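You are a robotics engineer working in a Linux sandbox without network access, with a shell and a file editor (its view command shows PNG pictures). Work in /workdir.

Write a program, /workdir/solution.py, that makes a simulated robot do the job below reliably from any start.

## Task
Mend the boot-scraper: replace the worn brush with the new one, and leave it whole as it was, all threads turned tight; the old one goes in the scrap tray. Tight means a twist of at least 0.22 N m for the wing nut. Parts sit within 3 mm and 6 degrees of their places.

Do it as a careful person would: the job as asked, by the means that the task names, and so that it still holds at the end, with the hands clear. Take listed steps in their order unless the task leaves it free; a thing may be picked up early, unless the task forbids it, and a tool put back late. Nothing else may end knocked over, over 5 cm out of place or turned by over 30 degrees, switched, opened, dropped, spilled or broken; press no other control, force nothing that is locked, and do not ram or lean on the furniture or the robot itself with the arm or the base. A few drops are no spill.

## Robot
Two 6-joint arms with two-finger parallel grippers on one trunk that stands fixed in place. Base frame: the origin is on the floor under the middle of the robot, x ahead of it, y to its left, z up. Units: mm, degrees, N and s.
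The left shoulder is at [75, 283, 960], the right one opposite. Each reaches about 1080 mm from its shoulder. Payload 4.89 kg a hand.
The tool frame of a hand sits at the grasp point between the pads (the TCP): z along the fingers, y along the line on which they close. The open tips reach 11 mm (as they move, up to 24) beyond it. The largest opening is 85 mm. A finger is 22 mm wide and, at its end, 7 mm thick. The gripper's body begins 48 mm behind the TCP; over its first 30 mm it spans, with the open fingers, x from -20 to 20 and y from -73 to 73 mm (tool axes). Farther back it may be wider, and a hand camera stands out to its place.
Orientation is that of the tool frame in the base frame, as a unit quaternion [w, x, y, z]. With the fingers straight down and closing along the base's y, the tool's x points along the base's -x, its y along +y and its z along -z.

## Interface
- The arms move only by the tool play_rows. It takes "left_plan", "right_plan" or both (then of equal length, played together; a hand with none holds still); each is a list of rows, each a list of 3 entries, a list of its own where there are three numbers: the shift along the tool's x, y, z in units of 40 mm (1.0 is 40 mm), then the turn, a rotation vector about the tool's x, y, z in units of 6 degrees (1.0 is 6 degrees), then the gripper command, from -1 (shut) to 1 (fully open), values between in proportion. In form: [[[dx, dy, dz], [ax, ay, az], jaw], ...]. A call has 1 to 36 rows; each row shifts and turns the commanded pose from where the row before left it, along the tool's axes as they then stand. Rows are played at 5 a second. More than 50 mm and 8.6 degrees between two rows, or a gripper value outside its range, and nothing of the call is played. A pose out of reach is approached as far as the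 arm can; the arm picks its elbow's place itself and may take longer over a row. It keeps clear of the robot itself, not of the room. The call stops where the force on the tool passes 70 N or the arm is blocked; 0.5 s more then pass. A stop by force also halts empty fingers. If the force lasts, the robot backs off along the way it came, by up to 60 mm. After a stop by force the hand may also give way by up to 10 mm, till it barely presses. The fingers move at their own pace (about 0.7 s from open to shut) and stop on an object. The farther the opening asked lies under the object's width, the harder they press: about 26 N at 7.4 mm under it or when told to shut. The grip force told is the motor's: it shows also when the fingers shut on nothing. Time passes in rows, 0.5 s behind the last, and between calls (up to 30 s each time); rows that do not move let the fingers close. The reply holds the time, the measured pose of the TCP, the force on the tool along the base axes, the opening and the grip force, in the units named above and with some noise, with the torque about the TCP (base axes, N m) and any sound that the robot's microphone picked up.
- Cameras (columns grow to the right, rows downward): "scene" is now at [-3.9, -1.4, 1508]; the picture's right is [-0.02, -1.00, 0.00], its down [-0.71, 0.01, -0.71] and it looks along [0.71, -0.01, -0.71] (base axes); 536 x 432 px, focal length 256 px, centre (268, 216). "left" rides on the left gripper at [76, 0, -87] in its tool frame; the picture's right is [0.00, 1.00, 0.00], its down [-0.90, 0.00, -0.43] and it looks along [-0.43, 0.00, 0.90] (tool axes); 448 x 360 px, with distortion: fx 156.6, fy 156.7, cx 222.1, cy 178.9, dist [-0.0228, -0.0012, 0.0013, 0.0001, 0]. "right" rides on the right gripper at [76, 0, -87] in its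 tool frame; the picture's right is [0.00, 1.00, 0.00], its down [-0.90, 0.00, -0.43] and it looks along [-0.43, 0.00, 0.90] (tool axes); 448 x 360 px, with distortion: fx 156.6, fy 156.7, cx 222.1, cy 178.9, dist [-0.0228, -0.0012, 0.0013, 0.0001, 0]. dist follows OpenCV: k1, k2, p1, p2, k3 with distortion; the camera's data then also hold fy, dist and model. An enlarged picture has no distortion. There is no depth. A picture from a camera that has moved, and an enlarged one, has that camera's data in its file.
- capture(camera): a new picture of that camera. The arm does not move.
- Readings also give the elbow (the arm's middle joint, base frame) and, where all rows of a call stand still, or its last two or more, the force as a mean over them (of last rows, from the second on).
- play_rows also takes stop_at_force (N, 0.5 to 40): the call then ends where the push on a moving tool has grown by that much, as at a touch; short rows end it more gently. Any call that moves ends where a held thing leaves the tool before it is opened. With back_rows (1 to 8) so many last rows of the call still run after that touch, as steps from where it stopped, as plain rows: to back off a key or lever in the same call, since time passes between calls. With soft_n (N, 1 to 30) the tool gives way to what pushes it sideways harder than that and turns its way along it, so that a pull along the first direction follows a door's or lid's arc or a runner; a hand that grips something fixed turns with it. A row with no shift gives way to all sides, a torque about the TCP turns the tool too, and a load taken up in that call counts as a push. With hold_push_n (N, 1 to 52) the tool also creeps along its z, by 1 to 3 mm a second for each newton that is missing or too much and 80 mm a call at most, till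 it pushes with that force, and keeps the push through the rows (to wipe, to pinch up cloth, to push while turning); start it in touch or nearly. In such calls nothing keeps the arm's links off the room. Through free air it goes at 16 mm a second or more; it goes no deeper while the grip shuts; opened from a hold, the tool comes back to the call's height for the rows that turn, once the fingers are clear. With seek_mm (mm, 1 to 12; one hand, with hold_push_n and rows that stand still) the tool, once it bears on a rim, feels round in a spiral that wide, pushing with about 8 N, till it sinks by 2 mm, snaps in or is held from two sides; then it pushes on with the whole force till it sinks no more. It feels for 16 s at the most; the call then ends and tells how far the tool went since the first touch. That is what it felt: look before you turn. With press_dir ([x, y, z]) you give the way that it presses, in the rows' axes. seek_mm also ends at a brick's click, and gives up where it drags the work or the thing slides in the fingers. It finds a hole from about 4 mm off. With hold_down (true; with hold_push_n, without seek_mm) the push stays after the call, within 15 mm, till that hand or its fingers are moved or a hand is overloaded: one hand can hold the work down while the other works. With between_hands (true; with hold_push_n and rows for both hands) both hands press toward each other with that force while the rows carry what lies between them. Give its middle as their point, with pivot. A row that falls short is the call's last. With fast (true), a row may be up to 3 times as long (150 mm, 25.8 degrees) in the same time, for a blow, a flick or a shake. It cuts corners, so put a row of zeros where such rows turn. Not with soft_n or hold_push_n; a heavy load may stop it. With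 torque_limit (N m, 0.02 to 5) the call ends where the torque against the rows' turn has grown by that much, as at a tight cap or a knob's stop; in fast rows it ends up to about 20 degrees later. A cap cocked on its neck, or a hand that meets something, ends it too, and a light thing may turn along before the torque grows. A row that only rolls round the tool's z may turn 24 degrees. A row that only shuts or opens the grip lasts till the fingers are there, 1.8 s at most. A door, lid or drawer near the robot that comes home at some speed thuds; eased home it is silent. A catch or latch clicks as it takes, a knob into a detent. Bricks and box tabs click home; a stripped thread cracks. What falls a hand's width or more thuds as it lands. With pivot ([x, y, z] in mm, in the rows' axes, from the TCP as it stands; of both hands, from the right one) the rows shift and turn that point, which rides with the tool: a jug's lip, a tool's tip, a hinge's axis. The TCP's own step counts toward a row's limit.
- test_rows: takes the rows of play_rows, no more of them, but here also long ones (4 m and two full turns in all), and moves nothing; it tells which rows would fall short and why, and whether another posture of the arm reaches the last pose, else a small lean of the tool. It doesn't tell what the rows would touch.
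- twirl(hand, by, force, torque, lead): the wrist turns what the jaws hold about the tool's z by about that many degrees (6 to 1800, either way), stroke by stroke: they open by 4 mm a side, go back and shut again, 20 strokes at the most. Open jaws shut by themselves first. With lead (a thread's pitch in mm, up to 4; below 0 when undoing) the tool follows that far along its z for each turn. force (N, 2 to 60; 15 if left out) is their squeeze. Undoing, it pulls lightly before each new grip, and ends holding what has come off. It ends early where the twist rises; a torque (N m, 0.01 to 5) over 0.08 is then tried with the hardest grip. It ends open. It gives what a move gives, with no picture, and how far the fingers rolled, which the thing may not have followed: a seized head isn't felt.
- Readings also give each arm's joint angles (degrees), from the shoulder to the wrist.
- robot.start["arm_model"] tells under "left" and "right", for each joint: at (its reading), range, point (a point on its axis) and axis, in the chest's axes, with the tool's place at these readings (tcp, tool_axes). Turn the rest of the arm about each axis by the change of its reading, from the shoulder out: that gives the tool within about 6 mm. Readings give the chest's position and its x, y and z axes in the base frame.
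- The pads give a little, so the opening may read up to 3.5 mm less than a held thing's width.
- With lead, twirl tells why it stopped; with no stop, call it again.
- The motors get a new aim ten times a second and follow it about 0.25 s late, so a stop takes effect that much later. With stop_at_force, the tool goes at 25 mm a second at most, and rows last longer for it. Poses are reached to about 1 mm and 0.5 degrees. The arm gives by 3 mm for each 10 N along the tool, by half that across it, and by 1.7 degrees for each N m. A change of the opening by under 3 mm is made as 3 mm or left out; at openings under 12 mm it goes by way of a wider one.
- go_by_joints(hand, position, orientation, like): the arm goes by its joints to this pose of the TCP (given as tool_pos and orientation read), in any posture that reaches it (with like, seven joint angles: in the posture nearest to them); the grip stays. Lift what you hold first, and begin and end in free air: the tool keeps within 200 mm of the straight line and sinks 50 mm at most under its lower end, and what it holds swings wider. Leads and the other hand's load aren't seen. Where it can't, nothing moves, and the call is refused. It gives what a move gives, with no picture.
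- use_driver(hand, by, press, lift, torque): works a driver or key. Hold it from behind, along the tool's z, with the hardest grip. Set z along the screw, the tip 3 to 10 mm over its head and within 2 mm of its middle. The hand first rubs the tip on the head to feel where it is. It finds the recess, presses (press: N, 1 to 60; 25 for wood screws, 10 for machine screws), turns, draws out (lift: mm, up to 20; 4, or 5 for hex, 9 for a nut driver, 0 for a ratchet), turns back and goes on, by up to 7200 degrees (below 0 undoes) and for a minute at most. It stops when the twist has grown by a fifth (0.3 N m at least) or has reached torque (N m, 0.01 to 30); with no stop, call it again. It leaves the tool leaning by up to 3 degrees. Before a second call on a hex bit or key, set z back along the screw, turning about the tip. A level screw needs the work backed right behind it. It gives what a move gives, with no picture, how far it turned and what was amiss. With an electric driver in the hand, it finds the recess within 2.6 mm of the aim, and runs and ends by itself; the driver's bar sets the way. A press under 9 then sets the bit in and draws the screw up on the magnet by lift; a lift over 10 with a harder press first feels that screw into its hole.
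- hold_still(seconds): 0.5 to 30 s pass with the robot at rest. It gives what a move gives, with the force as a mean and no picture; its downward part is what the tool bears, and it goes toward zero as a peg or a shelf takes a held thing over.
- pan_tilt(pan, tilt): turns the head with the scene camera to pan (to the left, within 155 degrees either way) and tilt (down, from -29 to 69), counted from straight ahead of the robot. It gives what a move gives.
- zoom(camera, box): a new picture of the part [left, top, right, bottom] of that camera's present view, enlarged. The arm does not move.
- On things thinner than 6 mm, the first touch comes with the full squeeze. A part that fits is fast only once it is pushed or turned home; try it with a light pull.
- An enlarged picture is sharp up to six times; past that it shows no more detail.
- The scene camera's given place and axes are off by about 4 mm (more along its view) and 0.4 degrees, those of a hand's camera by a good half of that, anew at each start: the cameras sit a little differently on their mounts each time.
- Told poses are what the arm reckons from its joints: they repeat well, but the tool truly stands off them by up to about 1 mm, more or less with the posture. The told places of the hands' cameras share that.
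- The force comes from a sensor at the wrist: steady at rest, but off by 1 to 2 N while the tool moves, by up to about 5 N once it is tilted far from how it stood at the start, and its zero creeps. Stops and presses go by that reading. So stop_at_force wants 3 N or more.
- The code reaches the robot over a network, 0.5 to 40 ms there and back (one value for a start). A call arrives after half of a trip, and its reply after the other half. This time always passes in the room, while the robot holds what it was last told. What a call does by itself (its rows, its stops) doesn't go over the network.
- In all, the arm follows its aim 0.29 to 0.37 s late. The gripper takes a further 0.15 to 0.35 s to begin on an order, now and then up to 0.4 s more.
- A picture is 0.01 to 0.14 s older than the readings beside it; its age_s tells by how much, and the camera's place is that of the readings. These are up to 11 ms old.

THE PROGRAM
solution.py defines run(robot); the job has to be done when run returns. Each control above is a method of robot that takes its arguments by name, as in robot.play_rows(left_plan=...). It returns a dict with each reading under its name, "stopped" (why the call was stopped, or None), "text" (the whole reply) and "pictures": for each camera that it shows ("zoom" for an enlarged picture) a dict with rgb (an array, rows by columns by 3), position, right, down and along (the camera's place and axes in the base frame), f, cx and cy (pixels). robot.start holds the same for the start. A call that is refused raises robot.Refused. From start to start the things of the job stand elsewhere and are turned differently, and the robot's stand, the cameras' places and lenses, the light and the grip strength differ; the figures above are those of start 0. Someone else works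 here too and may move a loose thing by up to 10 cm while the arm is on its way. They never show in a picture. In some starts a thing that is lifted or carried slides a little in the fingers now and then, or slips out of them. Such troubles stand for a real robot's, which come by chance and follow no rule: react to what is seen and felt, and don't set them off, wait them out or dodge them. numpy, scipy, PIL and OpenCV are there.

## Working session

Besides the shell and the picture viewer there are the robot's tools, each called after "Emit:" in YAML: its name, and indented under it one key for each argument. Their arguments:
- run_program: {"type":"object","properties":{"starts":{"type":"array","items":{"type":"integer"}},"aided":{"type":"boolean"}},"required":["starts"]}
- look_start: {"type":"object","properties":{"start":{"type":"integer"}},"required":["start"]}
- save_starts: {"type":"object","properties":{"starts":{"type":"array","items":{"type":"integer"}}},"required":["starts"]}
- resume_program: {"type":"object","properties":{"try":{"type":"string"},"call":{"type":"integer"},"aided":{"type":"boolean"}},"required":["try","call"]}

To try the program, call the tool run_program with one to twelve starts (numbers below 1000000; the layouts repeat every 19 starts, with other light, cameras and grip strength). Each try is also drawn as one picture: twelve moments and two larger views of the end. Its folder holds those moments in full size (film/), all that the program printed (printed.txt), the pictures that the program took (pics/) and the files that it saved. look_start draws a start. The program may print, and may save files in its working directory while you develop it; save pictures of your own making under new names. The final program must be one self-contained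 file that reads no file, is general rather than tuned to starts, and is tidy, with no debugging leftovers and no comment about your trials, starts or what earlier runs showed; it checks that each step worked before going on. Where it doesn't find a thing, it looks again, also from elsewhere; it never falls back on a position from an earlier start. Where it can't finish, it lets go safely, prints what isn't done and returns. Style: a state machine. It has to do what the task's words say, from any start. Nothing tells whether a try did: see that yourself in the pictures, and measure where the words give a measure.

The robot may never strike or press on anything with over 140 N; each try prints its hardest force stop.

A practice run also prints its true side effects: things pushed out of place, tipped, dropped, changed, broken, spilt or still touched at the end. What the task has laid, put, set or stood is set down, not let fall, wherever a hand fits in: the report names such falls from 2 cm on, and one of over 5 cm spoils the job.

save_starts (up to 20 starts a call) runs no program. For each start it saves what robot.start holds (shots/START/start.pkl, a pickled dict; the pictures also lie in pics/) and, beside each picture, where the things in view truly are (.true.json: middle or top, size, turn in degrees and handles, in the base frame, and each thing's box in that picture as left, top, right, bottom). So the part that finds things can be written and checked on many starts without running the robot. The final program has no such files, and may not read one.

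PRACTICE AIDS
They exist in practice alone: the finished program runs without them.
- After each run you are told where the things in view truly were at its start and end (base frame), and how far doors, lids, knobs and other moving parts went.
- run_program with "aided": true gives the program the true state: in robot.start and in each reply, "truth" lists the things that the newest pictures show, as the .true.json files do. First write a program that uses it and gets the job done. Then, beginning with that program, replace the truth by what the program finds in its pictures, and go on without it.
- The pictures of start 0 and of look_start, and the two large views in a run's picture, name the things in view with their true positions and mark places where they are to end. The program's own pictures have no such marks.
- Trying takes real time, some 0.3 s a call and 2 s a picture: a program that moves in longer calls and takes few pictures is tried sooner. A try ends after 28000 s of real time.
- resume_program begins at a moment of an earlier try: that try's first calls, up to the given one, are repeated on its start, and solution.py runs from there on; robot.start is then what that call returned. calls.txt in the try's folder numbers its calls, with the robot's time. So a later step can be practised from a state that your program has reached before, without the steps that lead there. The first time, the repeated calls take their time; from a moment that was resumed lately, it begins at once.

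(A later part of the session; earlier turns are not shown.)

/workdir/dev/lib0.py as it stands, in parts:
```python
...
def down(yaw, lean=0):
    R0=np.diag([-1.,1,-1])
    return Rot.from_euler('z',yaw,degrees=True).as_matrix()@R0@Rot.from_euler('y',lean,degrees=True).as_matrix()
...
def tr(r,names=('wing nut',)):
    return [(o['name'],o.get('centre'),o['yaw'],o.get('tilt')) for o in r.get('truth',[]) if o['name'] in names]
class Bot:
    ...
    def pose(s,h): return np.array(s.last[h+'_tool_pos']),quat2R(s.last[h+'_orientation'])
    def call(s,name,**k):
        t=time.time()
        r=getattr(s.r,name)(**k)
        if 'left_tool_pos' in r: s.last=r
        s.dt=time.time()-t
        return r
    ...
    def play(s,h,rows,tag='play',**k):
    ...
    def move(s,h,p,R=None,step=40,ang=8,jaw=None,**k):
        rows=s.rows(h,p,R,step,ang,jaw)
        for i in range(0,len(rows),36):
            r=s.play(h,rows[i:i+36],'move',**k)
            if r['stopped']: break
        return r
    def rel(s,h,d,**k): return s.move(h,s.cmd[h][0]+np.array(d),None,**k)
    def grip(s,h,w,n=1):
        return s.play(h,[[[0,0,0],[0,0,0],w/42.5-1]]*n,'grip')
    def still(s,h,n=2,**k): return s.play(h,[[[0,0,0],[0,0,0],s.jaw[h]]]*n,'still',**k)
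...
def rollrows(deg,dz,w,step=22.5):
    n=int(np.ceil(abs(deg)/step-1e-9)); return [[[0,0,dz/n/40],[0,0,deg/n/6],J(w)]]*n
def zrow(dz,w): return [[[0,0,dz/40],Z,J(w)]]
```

```bash
cd /workdir; cat $(ls -d runs/* | tail -1)/printed.txt | cut -c1-220
```

```text
play t 140.4 p [785.  205.  867.4] e [ 0.   0.  -0.1] [ 0.06 -0.02 17.74] F [1.1, -0.7, 0.2] T [0.04, -0.07, -0.09] w 40.0 26.1 j6 54.3 stopped in row 12 (left hand): the torque grew by the amount asked; th [] 8.2
still t 141.6 p [785.  205.  867.4] e [0. 0. 0.] [ 0.   -0.    0.15] F [2.1, -1.5, 0.2] T [0.32, 0.22, -0.03] w 40.0 25.6 j6 54.5  [] 3.2
ZOOM [('wing nut', [785.0, 205.0, 851.0], -40.0, 0), ('wing nut', [785.0, -5.0, 851.0], -90.0, 0)]
play t 145.5 p [785.  204.9 867.5] e [ 0.  -0.1  0.1] [-0.23 -0.05  0.73] F [-0.7, -1.3, 0.7] T [0.14, -0.04, 0.02] w 16.3 26.1 j6 144.8  [] 7.0
ZOOM [('wing nut', [785.0, 205.0, 851.0], -40.0, 0), ('wing nut', [785.0, -5.0, 851.0], -90.0, 0)]
play t 146.9 p [785.  204.9 867.5] e [ 0.  -0.1  0.1] [-0.22 -0.05  0.69] F [-0.2, -0.7, 0.8] T [0.07, 0.06, 0.07] w 16.3 26.0 j6 141.8  [] 3.6
play t 148.3 p [785.  204.9 867.5] e [ 0.  -0.1  0.1] [-0.17  0.06  0.45] F [0.1, -1.3, 0.2] T [0.21, 0.05, 0.04] w 16.3 25.8 j6 138.7  [] 3.5
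play t 149.8 p [785.  204.9 867.5] e [ 0.  -0.1  0.1] [-0.17  0.06  0.53] F [-0.2, -1.3, 0.8] T [0.15, 0.02, 0.0] w 16.0 25.5 j6 135.7  [] 3.5
play t 151.2 p [785.  204.9 867.5] e [ 0.  -0.1  0.1] [-0.16  0.06  0.61] F [0.5, -1.1, 0.5] T [0.15, -0.01, 0.02] w 16.0 25.3 j6 132.9  [] 3.7
play t 152.6 p [785.  204.9 867.4] e [ 0.  -0.1  0. ] [-0.15  0.06  0.28] F [0.4, -1.4, 0.5] T [0.21, -0.04, 0.01] w 15.7 25.3 j6 129.5  [] 3.4
ZOOM [('wing nut', [785.0, 205.0, 851.0], -41.0, 0), ('wing nut', [785.0, -5.0, 851.0], -90.0, 0)]
play t 154.0 p [785.  204.9 867.4] e [ 0.  -0.1  0. ] [-0.15  0.06  0.35] F [0.1, -1.2, 0.0] T [0.27, -0.08, -0.06] w 15.7 25.9 j6 126.5  [] 3.5
play t 155.5 p [785.  204.9 867.4] e [ 0.  -0.1  0. ] [-0.1  -0.1   0.58] F [0.5, -1.1, 0.7] T [0.11, 0.08, 0.04] w 15.2 25.7 j6 123.8  [] 4.1
play t 156.9 p [785.  204.9 867.4] e [ 0.  -0.1  0. ] [-0.1  -0.1   0.75] F [-0.2, -1.1, 0.4] T [0.19, -0.07, 0.06] w 15.2 26.3 j6 121.0  [] 4.1
play t 158.3 p [785.  204.9 867.4] e [ 0.  -0.1  0. ] [-0.1  -0.1   0.61] F [-0.4, -1.6, 0.2] T [0.22, -0.09, 0.1] w 15.2 25.8 j6 117.9  [] 4.6
play t 159.7 p [785.  204.9 867.4] e [ 0.  -0.1  0. ] [-0.09 -0.11  0.74] F [0.8, -0.7, 0.4] T [0.13, 0.08, 0.11] w 15.2 26.0 j6 114.9  [] 4.4
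ZOOM [('wing nut', [785.0, 205.0, 851.0], -47.0, 0), ('wing nut', [785.0, -5.0, 851.0], -90.0, 0)]
play t 161.2 p [785.  204.9 867.4] e [ 0.  -0.1  0. ] [-0.09 -0.11  0.95] F [0.4, -1.2, 0.5] T [0.12, -0.04, 0.21] w 15.2 25.7 j6 112.1  [] 4.3
play t 162.6 p [785.  204.9 867.4] e [ 0.  -0.1  0. ] [-0.09 -0.11  0.76] F [0.3, -0.6, 0.2] T [0.06, -0.08, 0.15] w 15.2 26.1 j6 109.0  [] 4.3
play t 164.0 p [785.  204.9 867.4] e [ 0.  -0.1  0. ] [-0.09 -0.11  0.91] F [-0.6, -1.9, 0.4] T [0.27, 0.05, 0.25] w 15.7 25.8 j6 106.2  [] 4.0
play t 165.4 p [785.  204.9 867.4] e [ 0.  -0.1  0. ] [-0.09  0.05  0.75] F [0.3, -1.5, 1.0] T [0.25, 0.22, 0.27] w 15.7 26.1 j6 103.1  [] 3.9
play t 166.8 p [785.  204.9 867.4] e [ 0.  -0.1  0. ] [-0.08 -0.12  0.91] F [0.0, -1.3, 1.2] T [0.23, 0.21, 0.31] w 15.7 26.0 j6 100.2  [] 3.7
ZOOM [('wing nut', [785.0, 205.0, 851.0], -60.0, 0), ('wing nut', [785.0, -5.0, 851.0], -90.0, 0)]
play t 168.3 p [785.  204.9 867.4] e [ 0.  -0.1  0. ] [-0.08 -0.12  1.07] F [0.8, -1.3, 0.3] T [0.23, 0.01, 0.26] w 15.7 25.7 j6 97.3  [] 3.6
play t 169.7 p [785.  204.9 867.4] e [ 0.  -0.1  0. ] [-0.08 -0.12  1.15] F [-0.8, -1.6, 0.9] T [0.09, -0.09, 0.4] w 15.7 26.2 j6 94.3  [] 3.6
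play t 171.1 p [785.  204.9 867.4] e [ 0.  -0.1  0. ] [-0.08 -0.12  1.15] F [0.1, -1.5, 0.3] T [0.04, -0.19, 0.38] w 16.0 25.8 j6 91.4  [] 3.5
play t 172.6 p [785.  204.9 867.4] e [ 0.  -0.1  0. ] [-0.07 -0.13  1.23] F [0.9, -2.1, 0.4] T [0.41, 0.1, 0.45] w 16.0 25.9 j6 88.6  [] 3.5
play t 174.0 p [785.  204.9 867.4] e [ 0.  -0.1  0. ] [-0.07 -0.13  1.23] F [-1.4, -0.9, 1.4] T [0.23, -0.02, 0.57] w 16.0 25.4 j6 85.6  [] 3.9
ZOOM [('wing nut', [785.0, 205.0, 851.0], -72.0, 0), ('wing nut', [785.0, -5.0, 851.0], -90.0, 0)]
play t 175.4 p [785.  204.9 867.4] e [ 0.  -0.1  0. ] [-0.07 -0.13  1.45] F [0.5, -1.5, 0.4] T [-0.17, -0.16, 0.54] w 16.3 26.1 j6 82.7  [] 3.7
play t 176.8 p [785.  204.9 867.4] e [ 0.  -0.1  0. ] [-0.07 -0.13  1.43] F [-0.4, -1.4, 1.2] T [0.5, 0.12, 0.67] w 16.3 25.5 j6 79.7  [] 3.5
play t 178.2 p [785.  204.9 867.4] e [ 0.  -0.1  0. ] [-0.07 -0.14  1.56] F [-0.3, -0.8, 0.0] T [-0.23, -0.1, 0.68] w 16.8 26.1 j6 76.9  [] 3.5
play t 179.7 p [785.  204.9 867.4] e [ 0.  -0.1  0. ] [-0.06 -0.14  1.67] F [-0.8, -0.7, 1.1] T [0.13, 0.01, 0.75] w 16.8 25.3 j6 74.0  [] 3.8
play t 181.1 p [785.  204.9 867.4] e [ 0.  -0.1  0. ] [-0.06 -0.14  2.03] F [0.5, -1.6, 0.5] T [0.49, 0.14, 0.77] w 16.8 25.1 j6 71.2  [] 3.5
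ZOOM [('wing nut', [785.0, 205.0, 851.0], -85.0, 0), ('wing nut', [785.0, -5.0, 851.0], -90.0, 0)]
play t 182.5 p [785.  204.9 867.4] e [ 0.  -0.1  0. ] [-0.06 -0.14  1.95] F [-0.2, -1.2, 0.8] T [0.41, 0.02, 0.83] w 17.3 26.2 j6 68.2  [] 3.1
play t 183.9 p [785.  205.2 867.3] e [ 0.   0.2 -0.1] [-0.26 -0.25  1.76] F [-0.5, -0.4, 0.0] T [0.47, -0.03, 0.83] w 18.4 25.8 j6 65.0  [] 3.4
play t 185.4 p [785.  205.2 867.2] e [ 0.   0.2 -0.2] [-0.11 -0.3   1.89] F [-0.4, -1.9, 0.7] T [0.5, -0.01, 0.84] w 19.2 25.4 j6 62.1  [] 3.3
play t 186.8 p [785.  205.1 867.1] e [ 0.   0.1 -0.3] [-0.11 -0.3   2.07] F [0.4, -2.9, 0.7] T [0.21, 0.02, 0.86] w 20.0 25.4 j6 59.3  [] 3.2
play t 188.2 p [785. 205. 867.] e [ 0.   0.  -0.4] [-0.11 -0.31  1.9 ] F [0.0, -1.9, 0.5] T [-0.15, -0.01, 0.9] w 20.3 25.7 j6 56.2  [] 3.2
ZOOM [('wing nut', [785.0, 205.0, 851.0], -94.0, 0), ('wing nut', [785.0, -5.0, 851.0], -90.0, 0)]
ZOOM [('wing nut', [785.0, 205.0, 851.0], -94.0, 0), ('wing nut', [785.0, -5.0, 851.0], -90.0, 0)]
```

```bash
cd /workdir; cat > dev/exp1.py <<'E'
ALL=('wing nut','side brush','worn brush','new brush')
def look(b,h,P,half,tag,names=ALL):
    # zoom round world point P
    p,R=b.pose(h); cam=p+R@np.array([76,0,-87.]); d=R.T@(np.array(P)-cam)
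    x,y,z=d[1],d@[-.903,0,-.43],d@[-.43,0,.903]
    u,v=222+156.6*x/z,179+156.6*y/z; w=max(37.5,156.6*half/z*1.245); hh=w/1.245
    u=np.clip(u,w,448-w); v=np.clip(v,hh,360-hh)
    r=b.call('zoom',camera=h,box=[int(u-w),int(v-hh),int(u+w),int(v+hh)])
    print('PIC',tag,h,b.last[h+'_tool_pos'],b.last[h+'_orientation'],b.last[h+'_grip_width'],tr(r,names)); return r
def cap(b,h,tag):
    r=b.call('capture',camera=h); print('PIC',tag,h,b.last[h+'_tool_pos'],b.last[h+'_orientation'],b.last[h+'_grip_width'],tr(r,ALL)); return r
def nut_off(b,h,x,y,spot):
    b.move(h,[x,y,940],down(0),jaw=85)
    for yaw in (90,0,-90):
        b.move(h,[x,y,898],down(yaw)); look(b,h,[x,y,845],42,'cal')
    b.grip(h,32)
    b.move(h,[x,y,872],step=15)
    b.rel(h,[0,0,-16],step=1,stop_at_force=3); b.still(h)
    b.move(h,[x,y,866.5]); b.grip(h,0)
    r=b.play(h,rollrows(-180,-.6,0)+zrow(-3,0)+zrow(0,0))
    for i in range(14):
        r=b.play(h,zrow(3,0)+zrow(0,52)+rollrows(180,0,52)+zrow(0,0)+rollrows(-180,-.55,0)+zrow(-3,0)+zrow(0,0))
        if r[h+'_ft_force'][2]>-2: break
    b.rel(h,[0,0,12],step=5,stop_at_force=5)
    look(b,h,b.pose(h)[0]+[0,0,-15],28,'nut hub held')
    b.move(h,[spot[0],spot[1],890])
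    b.move(h,[spot[0],spot[1],775])
    b.rel(h,[0,0,-14],step=1,stop_at_force=3)
    b.grip(h,52); b.rel(h,[0,0,40]); look(b,h,[spot[0],spot[1],750],28,'nut table')
    b.move(h,[spot[0],spot[1],900])
def block_off(b,h,x,y,spot,yaw):
    b.move(h,[x,y,900],down(yaw),jaw=85); look(b,h,[x,y,835],42,'block on stud')
    b.move(h,[x,y,828],jaw=72,step=20); b.grip(h,0)
    b.rel(h,[0,0,86],step=10); look(b,h,b.pose(h)[0]+[0,0,-20],55,'block held')
    b.move(h,[spot[0],spot[1],914])
    b.move(h,[spot[0],spot[1],806])
    b.rel(h,[0,0,-14],step=1,stop_at_force=3)
    b.grip(h,75); b.rel(h,[0,0,60]); look(b,h,[spot[0],spot[1],790],55,'block table')
    b.move(h,[spot[0],spot[1],910])
def block_on(b,h,x,y,spot,yaw):
    b.move(h,[spot[0],spot[1],910],down(yaw),jaw=85)
    b.move(h,[spot[0],spot[1],798],step=20); b.grip(h,0)
    b.move(h,[spot[0],spot[1],914]); b.move(h,[x,y,914]); look(b,h,b.pose(h)[0]+[0,0,-20],55,'block held over')
    b.rel(h,[0,0,-20],step=2,stop_at_force=6)
    b.move(h,[x,y,822],step=5,stop_at_force=8)
    b.grip(h,72); b.move(h,[x,y,898]); look(b,h,[x,y,835],42,'block back')
def nut_on(b,h,x,y,spot):
    b.move(h,[spot[0],spot[1],900],down(0),jaw=60)
    b.move(h,[spot[0],spot[1],800]); look(b,h,[spot[0],spot[1],750],28,'nut table')
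    b.move(h,[spot[0],spot[1],765],step=15); b.grip(h,0)
    b.move(h,[spot[0],spot[1],890]); look(b,h,b.pose(h)[0]+[0,0,-15],28,'nut held')
    b.move(h,[x,y,880],down(90)); look(b,h,b.pose(h)[0]+[0,0,-15],28,'nut held over')
    b.rel(h,[0,0,-14],step=1,stop_at_force=3)
    b.play(h,rollrows(90,0.3,0),hold_push_n=4)
    b.play(h,zrow(-5,0)+zrow(0,0)*2)
    b.play(h,zrow(3,0)+zrow(0,52)+rollrows(-90,0,52)+zrow(0,0)+rollrows(180,.55,0))
    for i in range(8):
        r=b.play(h,zrow(0,52)+rollrows(-180,0,52)+zrow(0,0)+rollrows(180,.55,0))
    r=b.play(h,zrow(0,52)+rollrows(-180,0,52)+zrow(0,0))
    r=b.play(h,rollrows(180,.55,0,5),torque_limit=.3); b.still(h,4)
    b.grip(h,52); b.move(h,[x,y,900]); look(b,h,[x,y,845],42,'nut done')
def run(robot):
    b=Bot(robot); X,Y=785,100
    park={'left':[480,Y+330,1100],'right':[480,Y-380,1100]}
    for h in park: b.move(h,park[h],down(0))
    cap(b,'scene','survey') if 0 else b.call('capture',camera='scene')
    for h,s,yaw in (('left',1,-90),('right',-1,90)):
        nut_off(b,h,X,Y+105*s,[X-140,Y+35+160*s])
        block_off(b,h,X,Y+105*s,[X-140,Y+35+65*s],yaw)
        b.move(h,[X,Y+105*s,900],down(0)); look(b,h,[X,Y+105*s,830],42,'stud')
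        b.move(h,park[h],down(0))
    h='left'
    b.move(h,[X,Y,900],down(-90),jaw=85); cap(b,h,'worn')
    b.move(h,[X,Y,810],jaw=70); b.move(h,[X,Y,775],step=5,stop_at_force=6); b.grip(h,0); cap(b,h,'worn held')
    b.rel(h,[0,0,105],step=10); cap(b,h,'worn held up')
    b.move(h,[805,400,880],down(0)); cap(b,h,'over tray'); b.move(h,[805,400,780]); b.rel(h,[0,0,-20],step=1,stop_at_force=3)
    b.grip(h,68); b.rel(h,[0,0,130]); cap(b,h,'in tray'); b.move(h,park[h],down(0),jaw=85)
    h='right'
    for s in (1,-1):
        b.move(h,[X,Y+29*s,890],down(-90*s),jaw=85); look(b,h,[X,Y+105*s,846],20,'stud bare'); cap(b,h,'bare')
    b.move(h,[709,-288,900],down(-77)); cap(b,h,'new')
    b.move(h,[709,-288,763],step=20); b.grip(h,0)
    b.move(h,[709,-288,880]); cap(b,h,'new held')
    b.move(h,[X,Y,878],down(-90)); cap(b,h,'new held over'); look(b,h,[X,Y+105,870],40,'near hole')
    b.rel(h,[0,0,-20],step=2,stop_at_force=6); look(b,h,[X,Y+105,850],40,'near hole')
    b.move(h,[X,Y,770],step=5,stop_at_force=8)
    b.grip(h,68); b.rel(h,[0,0,130]); cap(b,h,'new in'); b.move(h,park[h],down(0),jaw=85)
    for h,s,yaw in (('left',1,-90),('right',-1,90)):
        b.move(h,[X,Y+105*s,900],down(0)); look(b,h,[X,Y+105*s,830],42,'stud')
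        block_on(b,h,X,Y+105*s,[X-140,Y+35+65*s],yaw)
        nut_on(b,h,X,Y+105*s,[X-140,Y+35+160*s])
        b.move(h,park[h],down(0))
    b.call('zoom',camera='scene',box=[195,170,285,240])
E
cat dev/lib0.py dev/exp1.py > solution.py
```

```text
(no output)
```

Emit:
run_program:
  starts: [0]
  aided: true

```text
start 0: the program ran to its end; ended at 517 s after 222 calls; force stops 1, the hardest at 71 N; side effects: boots side1 on the floor; picture: runs/011_start0/film.png
truly, at the start (base frame, mm): new brush middle [709.0, -288.0, 761.0], turned 103.0 degrees; side brush middle [785.0, 193.0, 805.0], turned -90.0 degrees; side brush middle [785.0, 7.0, 805.0], turned 90.0 degrees; wing nut middle [785.0, 205.0, 851.0], turned -90.0 degrees; wing nut middle [785.0, -5.0, 851.0], turned -90.0 degrees; worn brush middle [785.0, 100.0, 773.0], turned -90.0 degrees; boots scrap top [805.0, 400.0, 744.0], turned 0.0 degrees; scrap tray middle [805.0, 400.0, 755.0], turned 0.0 degrees
truly, at the end (base frame, mm): new brush middle [826.0, 101.0, 853.0], turned 81.0 degrees; side brush middle [845.0, 196.0, 805.0], turned -99.0 degrees; wing nut middle [805.0, 188.0, 763.0], turned -103.0 degrees; wing nut middle [785.0, 19.0, 771.0], turned -161.0 degrees; worn brush middle [828.0, 103.0, 773.0], turned -100.0 degrees; boots scrap top [805.0, 400.0, 744.0], turned 0.0 degrees
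.05  0.21 -0.1 ] F [-0.3, 0.2, -0.1] T [-0.04, -0.04, -0.01] w 0.0 17.6 j6 110.9  ['stops so far: 1, the hardest at 71 N'] 7.3
play t 473.3 p [782.9  -5.6 873.3] e [-0.1   0.4  -1.05] [0.11 0.05 0.23] F [0.5, 0.8, -0.3] T [-0.09, 0.07, 0.0] w 0.0 19.1 j6 110.6  ['stops so far: 1, the hardest at 71 N'] 6.9
play t 479.3 p [783.   -6.  873.4] e [ 0.   0.  -0.4] [ 0.03 -0.36  0.07] F [0.0, 0.8, -0.3] T [-0.1, 0.01, -0.01] w 0.0 20.4 j6 110.7  ['stops so far: 1, the hardest at 71 N'] 7.5
play t 485.5 p [782.8  -6.2 872.3] e [-0.2  -0.2  -0.95] [0.03 0.13 0.31] F [0.1, 0.3, -0.5] T [-0.05, 0.02, 0.01] w 0.0 21.0 j6 110.5  ['stops so far: 1, the hardest at 71 N'] 7.1
play t 492.1 p [782.9  -6.  871.3] e [-0.1  0.  -1.4] [-0.13 -0.03  0.07] F [-0.3, 1.1, -0.1] T [-0.14, -0.04, -0.02] w 0.0 20.6 j6 110.7  ['stops so far: 1, the hardest at 71 N'] 7.3
play t 498.3 p [783.5  -5.9 870.4] e [ 0.51  0.11 -1.75] [0.12 0.21 0.07] F [-0.5, 0.8, 0.8] T [-0.1, -0.07, -0.01] w 0.0 20.8 j6 110.6  ['stops so far: 1, the hardest at 71 N'] 6.7
play t 502.7 p [783.   -6.  870.1] e [ 0.01  0.01 -2.05] [-0.29  0.13  0.23] F [-1.0, 0.4, 0.3] T [-0.03, -0.15, -0.01] w 0.0 21.1 j6 -69.3  ['stops so far: 1, the hardest at 71 N'] 4.6
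play t 510.5 p [782.6  -5.7 869.9] e [-0.39  0.31 -1.7 ] [0.12 0.21 0.07] F [-0.4, 1.2, -0.5] T [-0.14, -0.05, 0.0] w 0.0 21.2 j6 110.7  ['stops so far: 1, the hardest at 71 N'] 7.2
still t 511.9 p [782.6  -5.7 869.9] e [-0.39  0.31 -1.7 ] [0.12 0.21 0.07] F [-0.3, 1.5, -0.5] T [-0.18, -0.04, 0.0] w 0.0 21.3 j6 110.6  ['stops so far: 1, the hardest at 71 N'] 1.3
grip t 513.4 p [782.6  -5.7 869.9] e [-0.39  0.31 -1.7 ] [0.12 0.21 0.07] F [-0.7, 1.5, -0.2] T [-0.18, -0.1, 0.0] w 52.5 0.1 j6 110.6  ['stops so far: 1, the hardest at 71 N'] 1.3
move t 514.2 p [785.1  -5.2 898.5] e [ 0.1 -0.2 -1.5] [-0.13 -0.03  0.07] F [0.0, 0.6, -0.5] T [-0.07, -0.03, 0.0] w 52.5 0.0 j6 110.7  ['stops so far: 1, the hardest at 71 N'] 0.6
PIC nut done right [785.1, -5.2, 898.5] [0.001, 0.708, 0.706, -0.002] 52.5 [('new brush', [826.0, 101.0, 853.0], 81.0, 10), ('side brush', [845.0, 196.0, 805.0], -99.0, 0), ('side brush', [-359.0, -702.0, 27.0], -2.0, 90), ('wing nut', [805.0, 188.0, 763.0], -103.0, 0), ('wing nut', [785.0, 19.0, 771.0], -161.0, 144), ('worn brush', [828.0, 103.0, 773.0], -100.0, 0)]
move t 517.2 p [ 480.2 -280.1 1098.9] e [ 0.2 -0.1 -1.1] [-0.11 -0.34  0.11] F [0.0, 0.2, -0.5] T [-0.01, 0.01, 0.01] w 52.5 0.1 j6 0.8  ['stops so far: 1, the hardest at 71 N'] 2.2
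```

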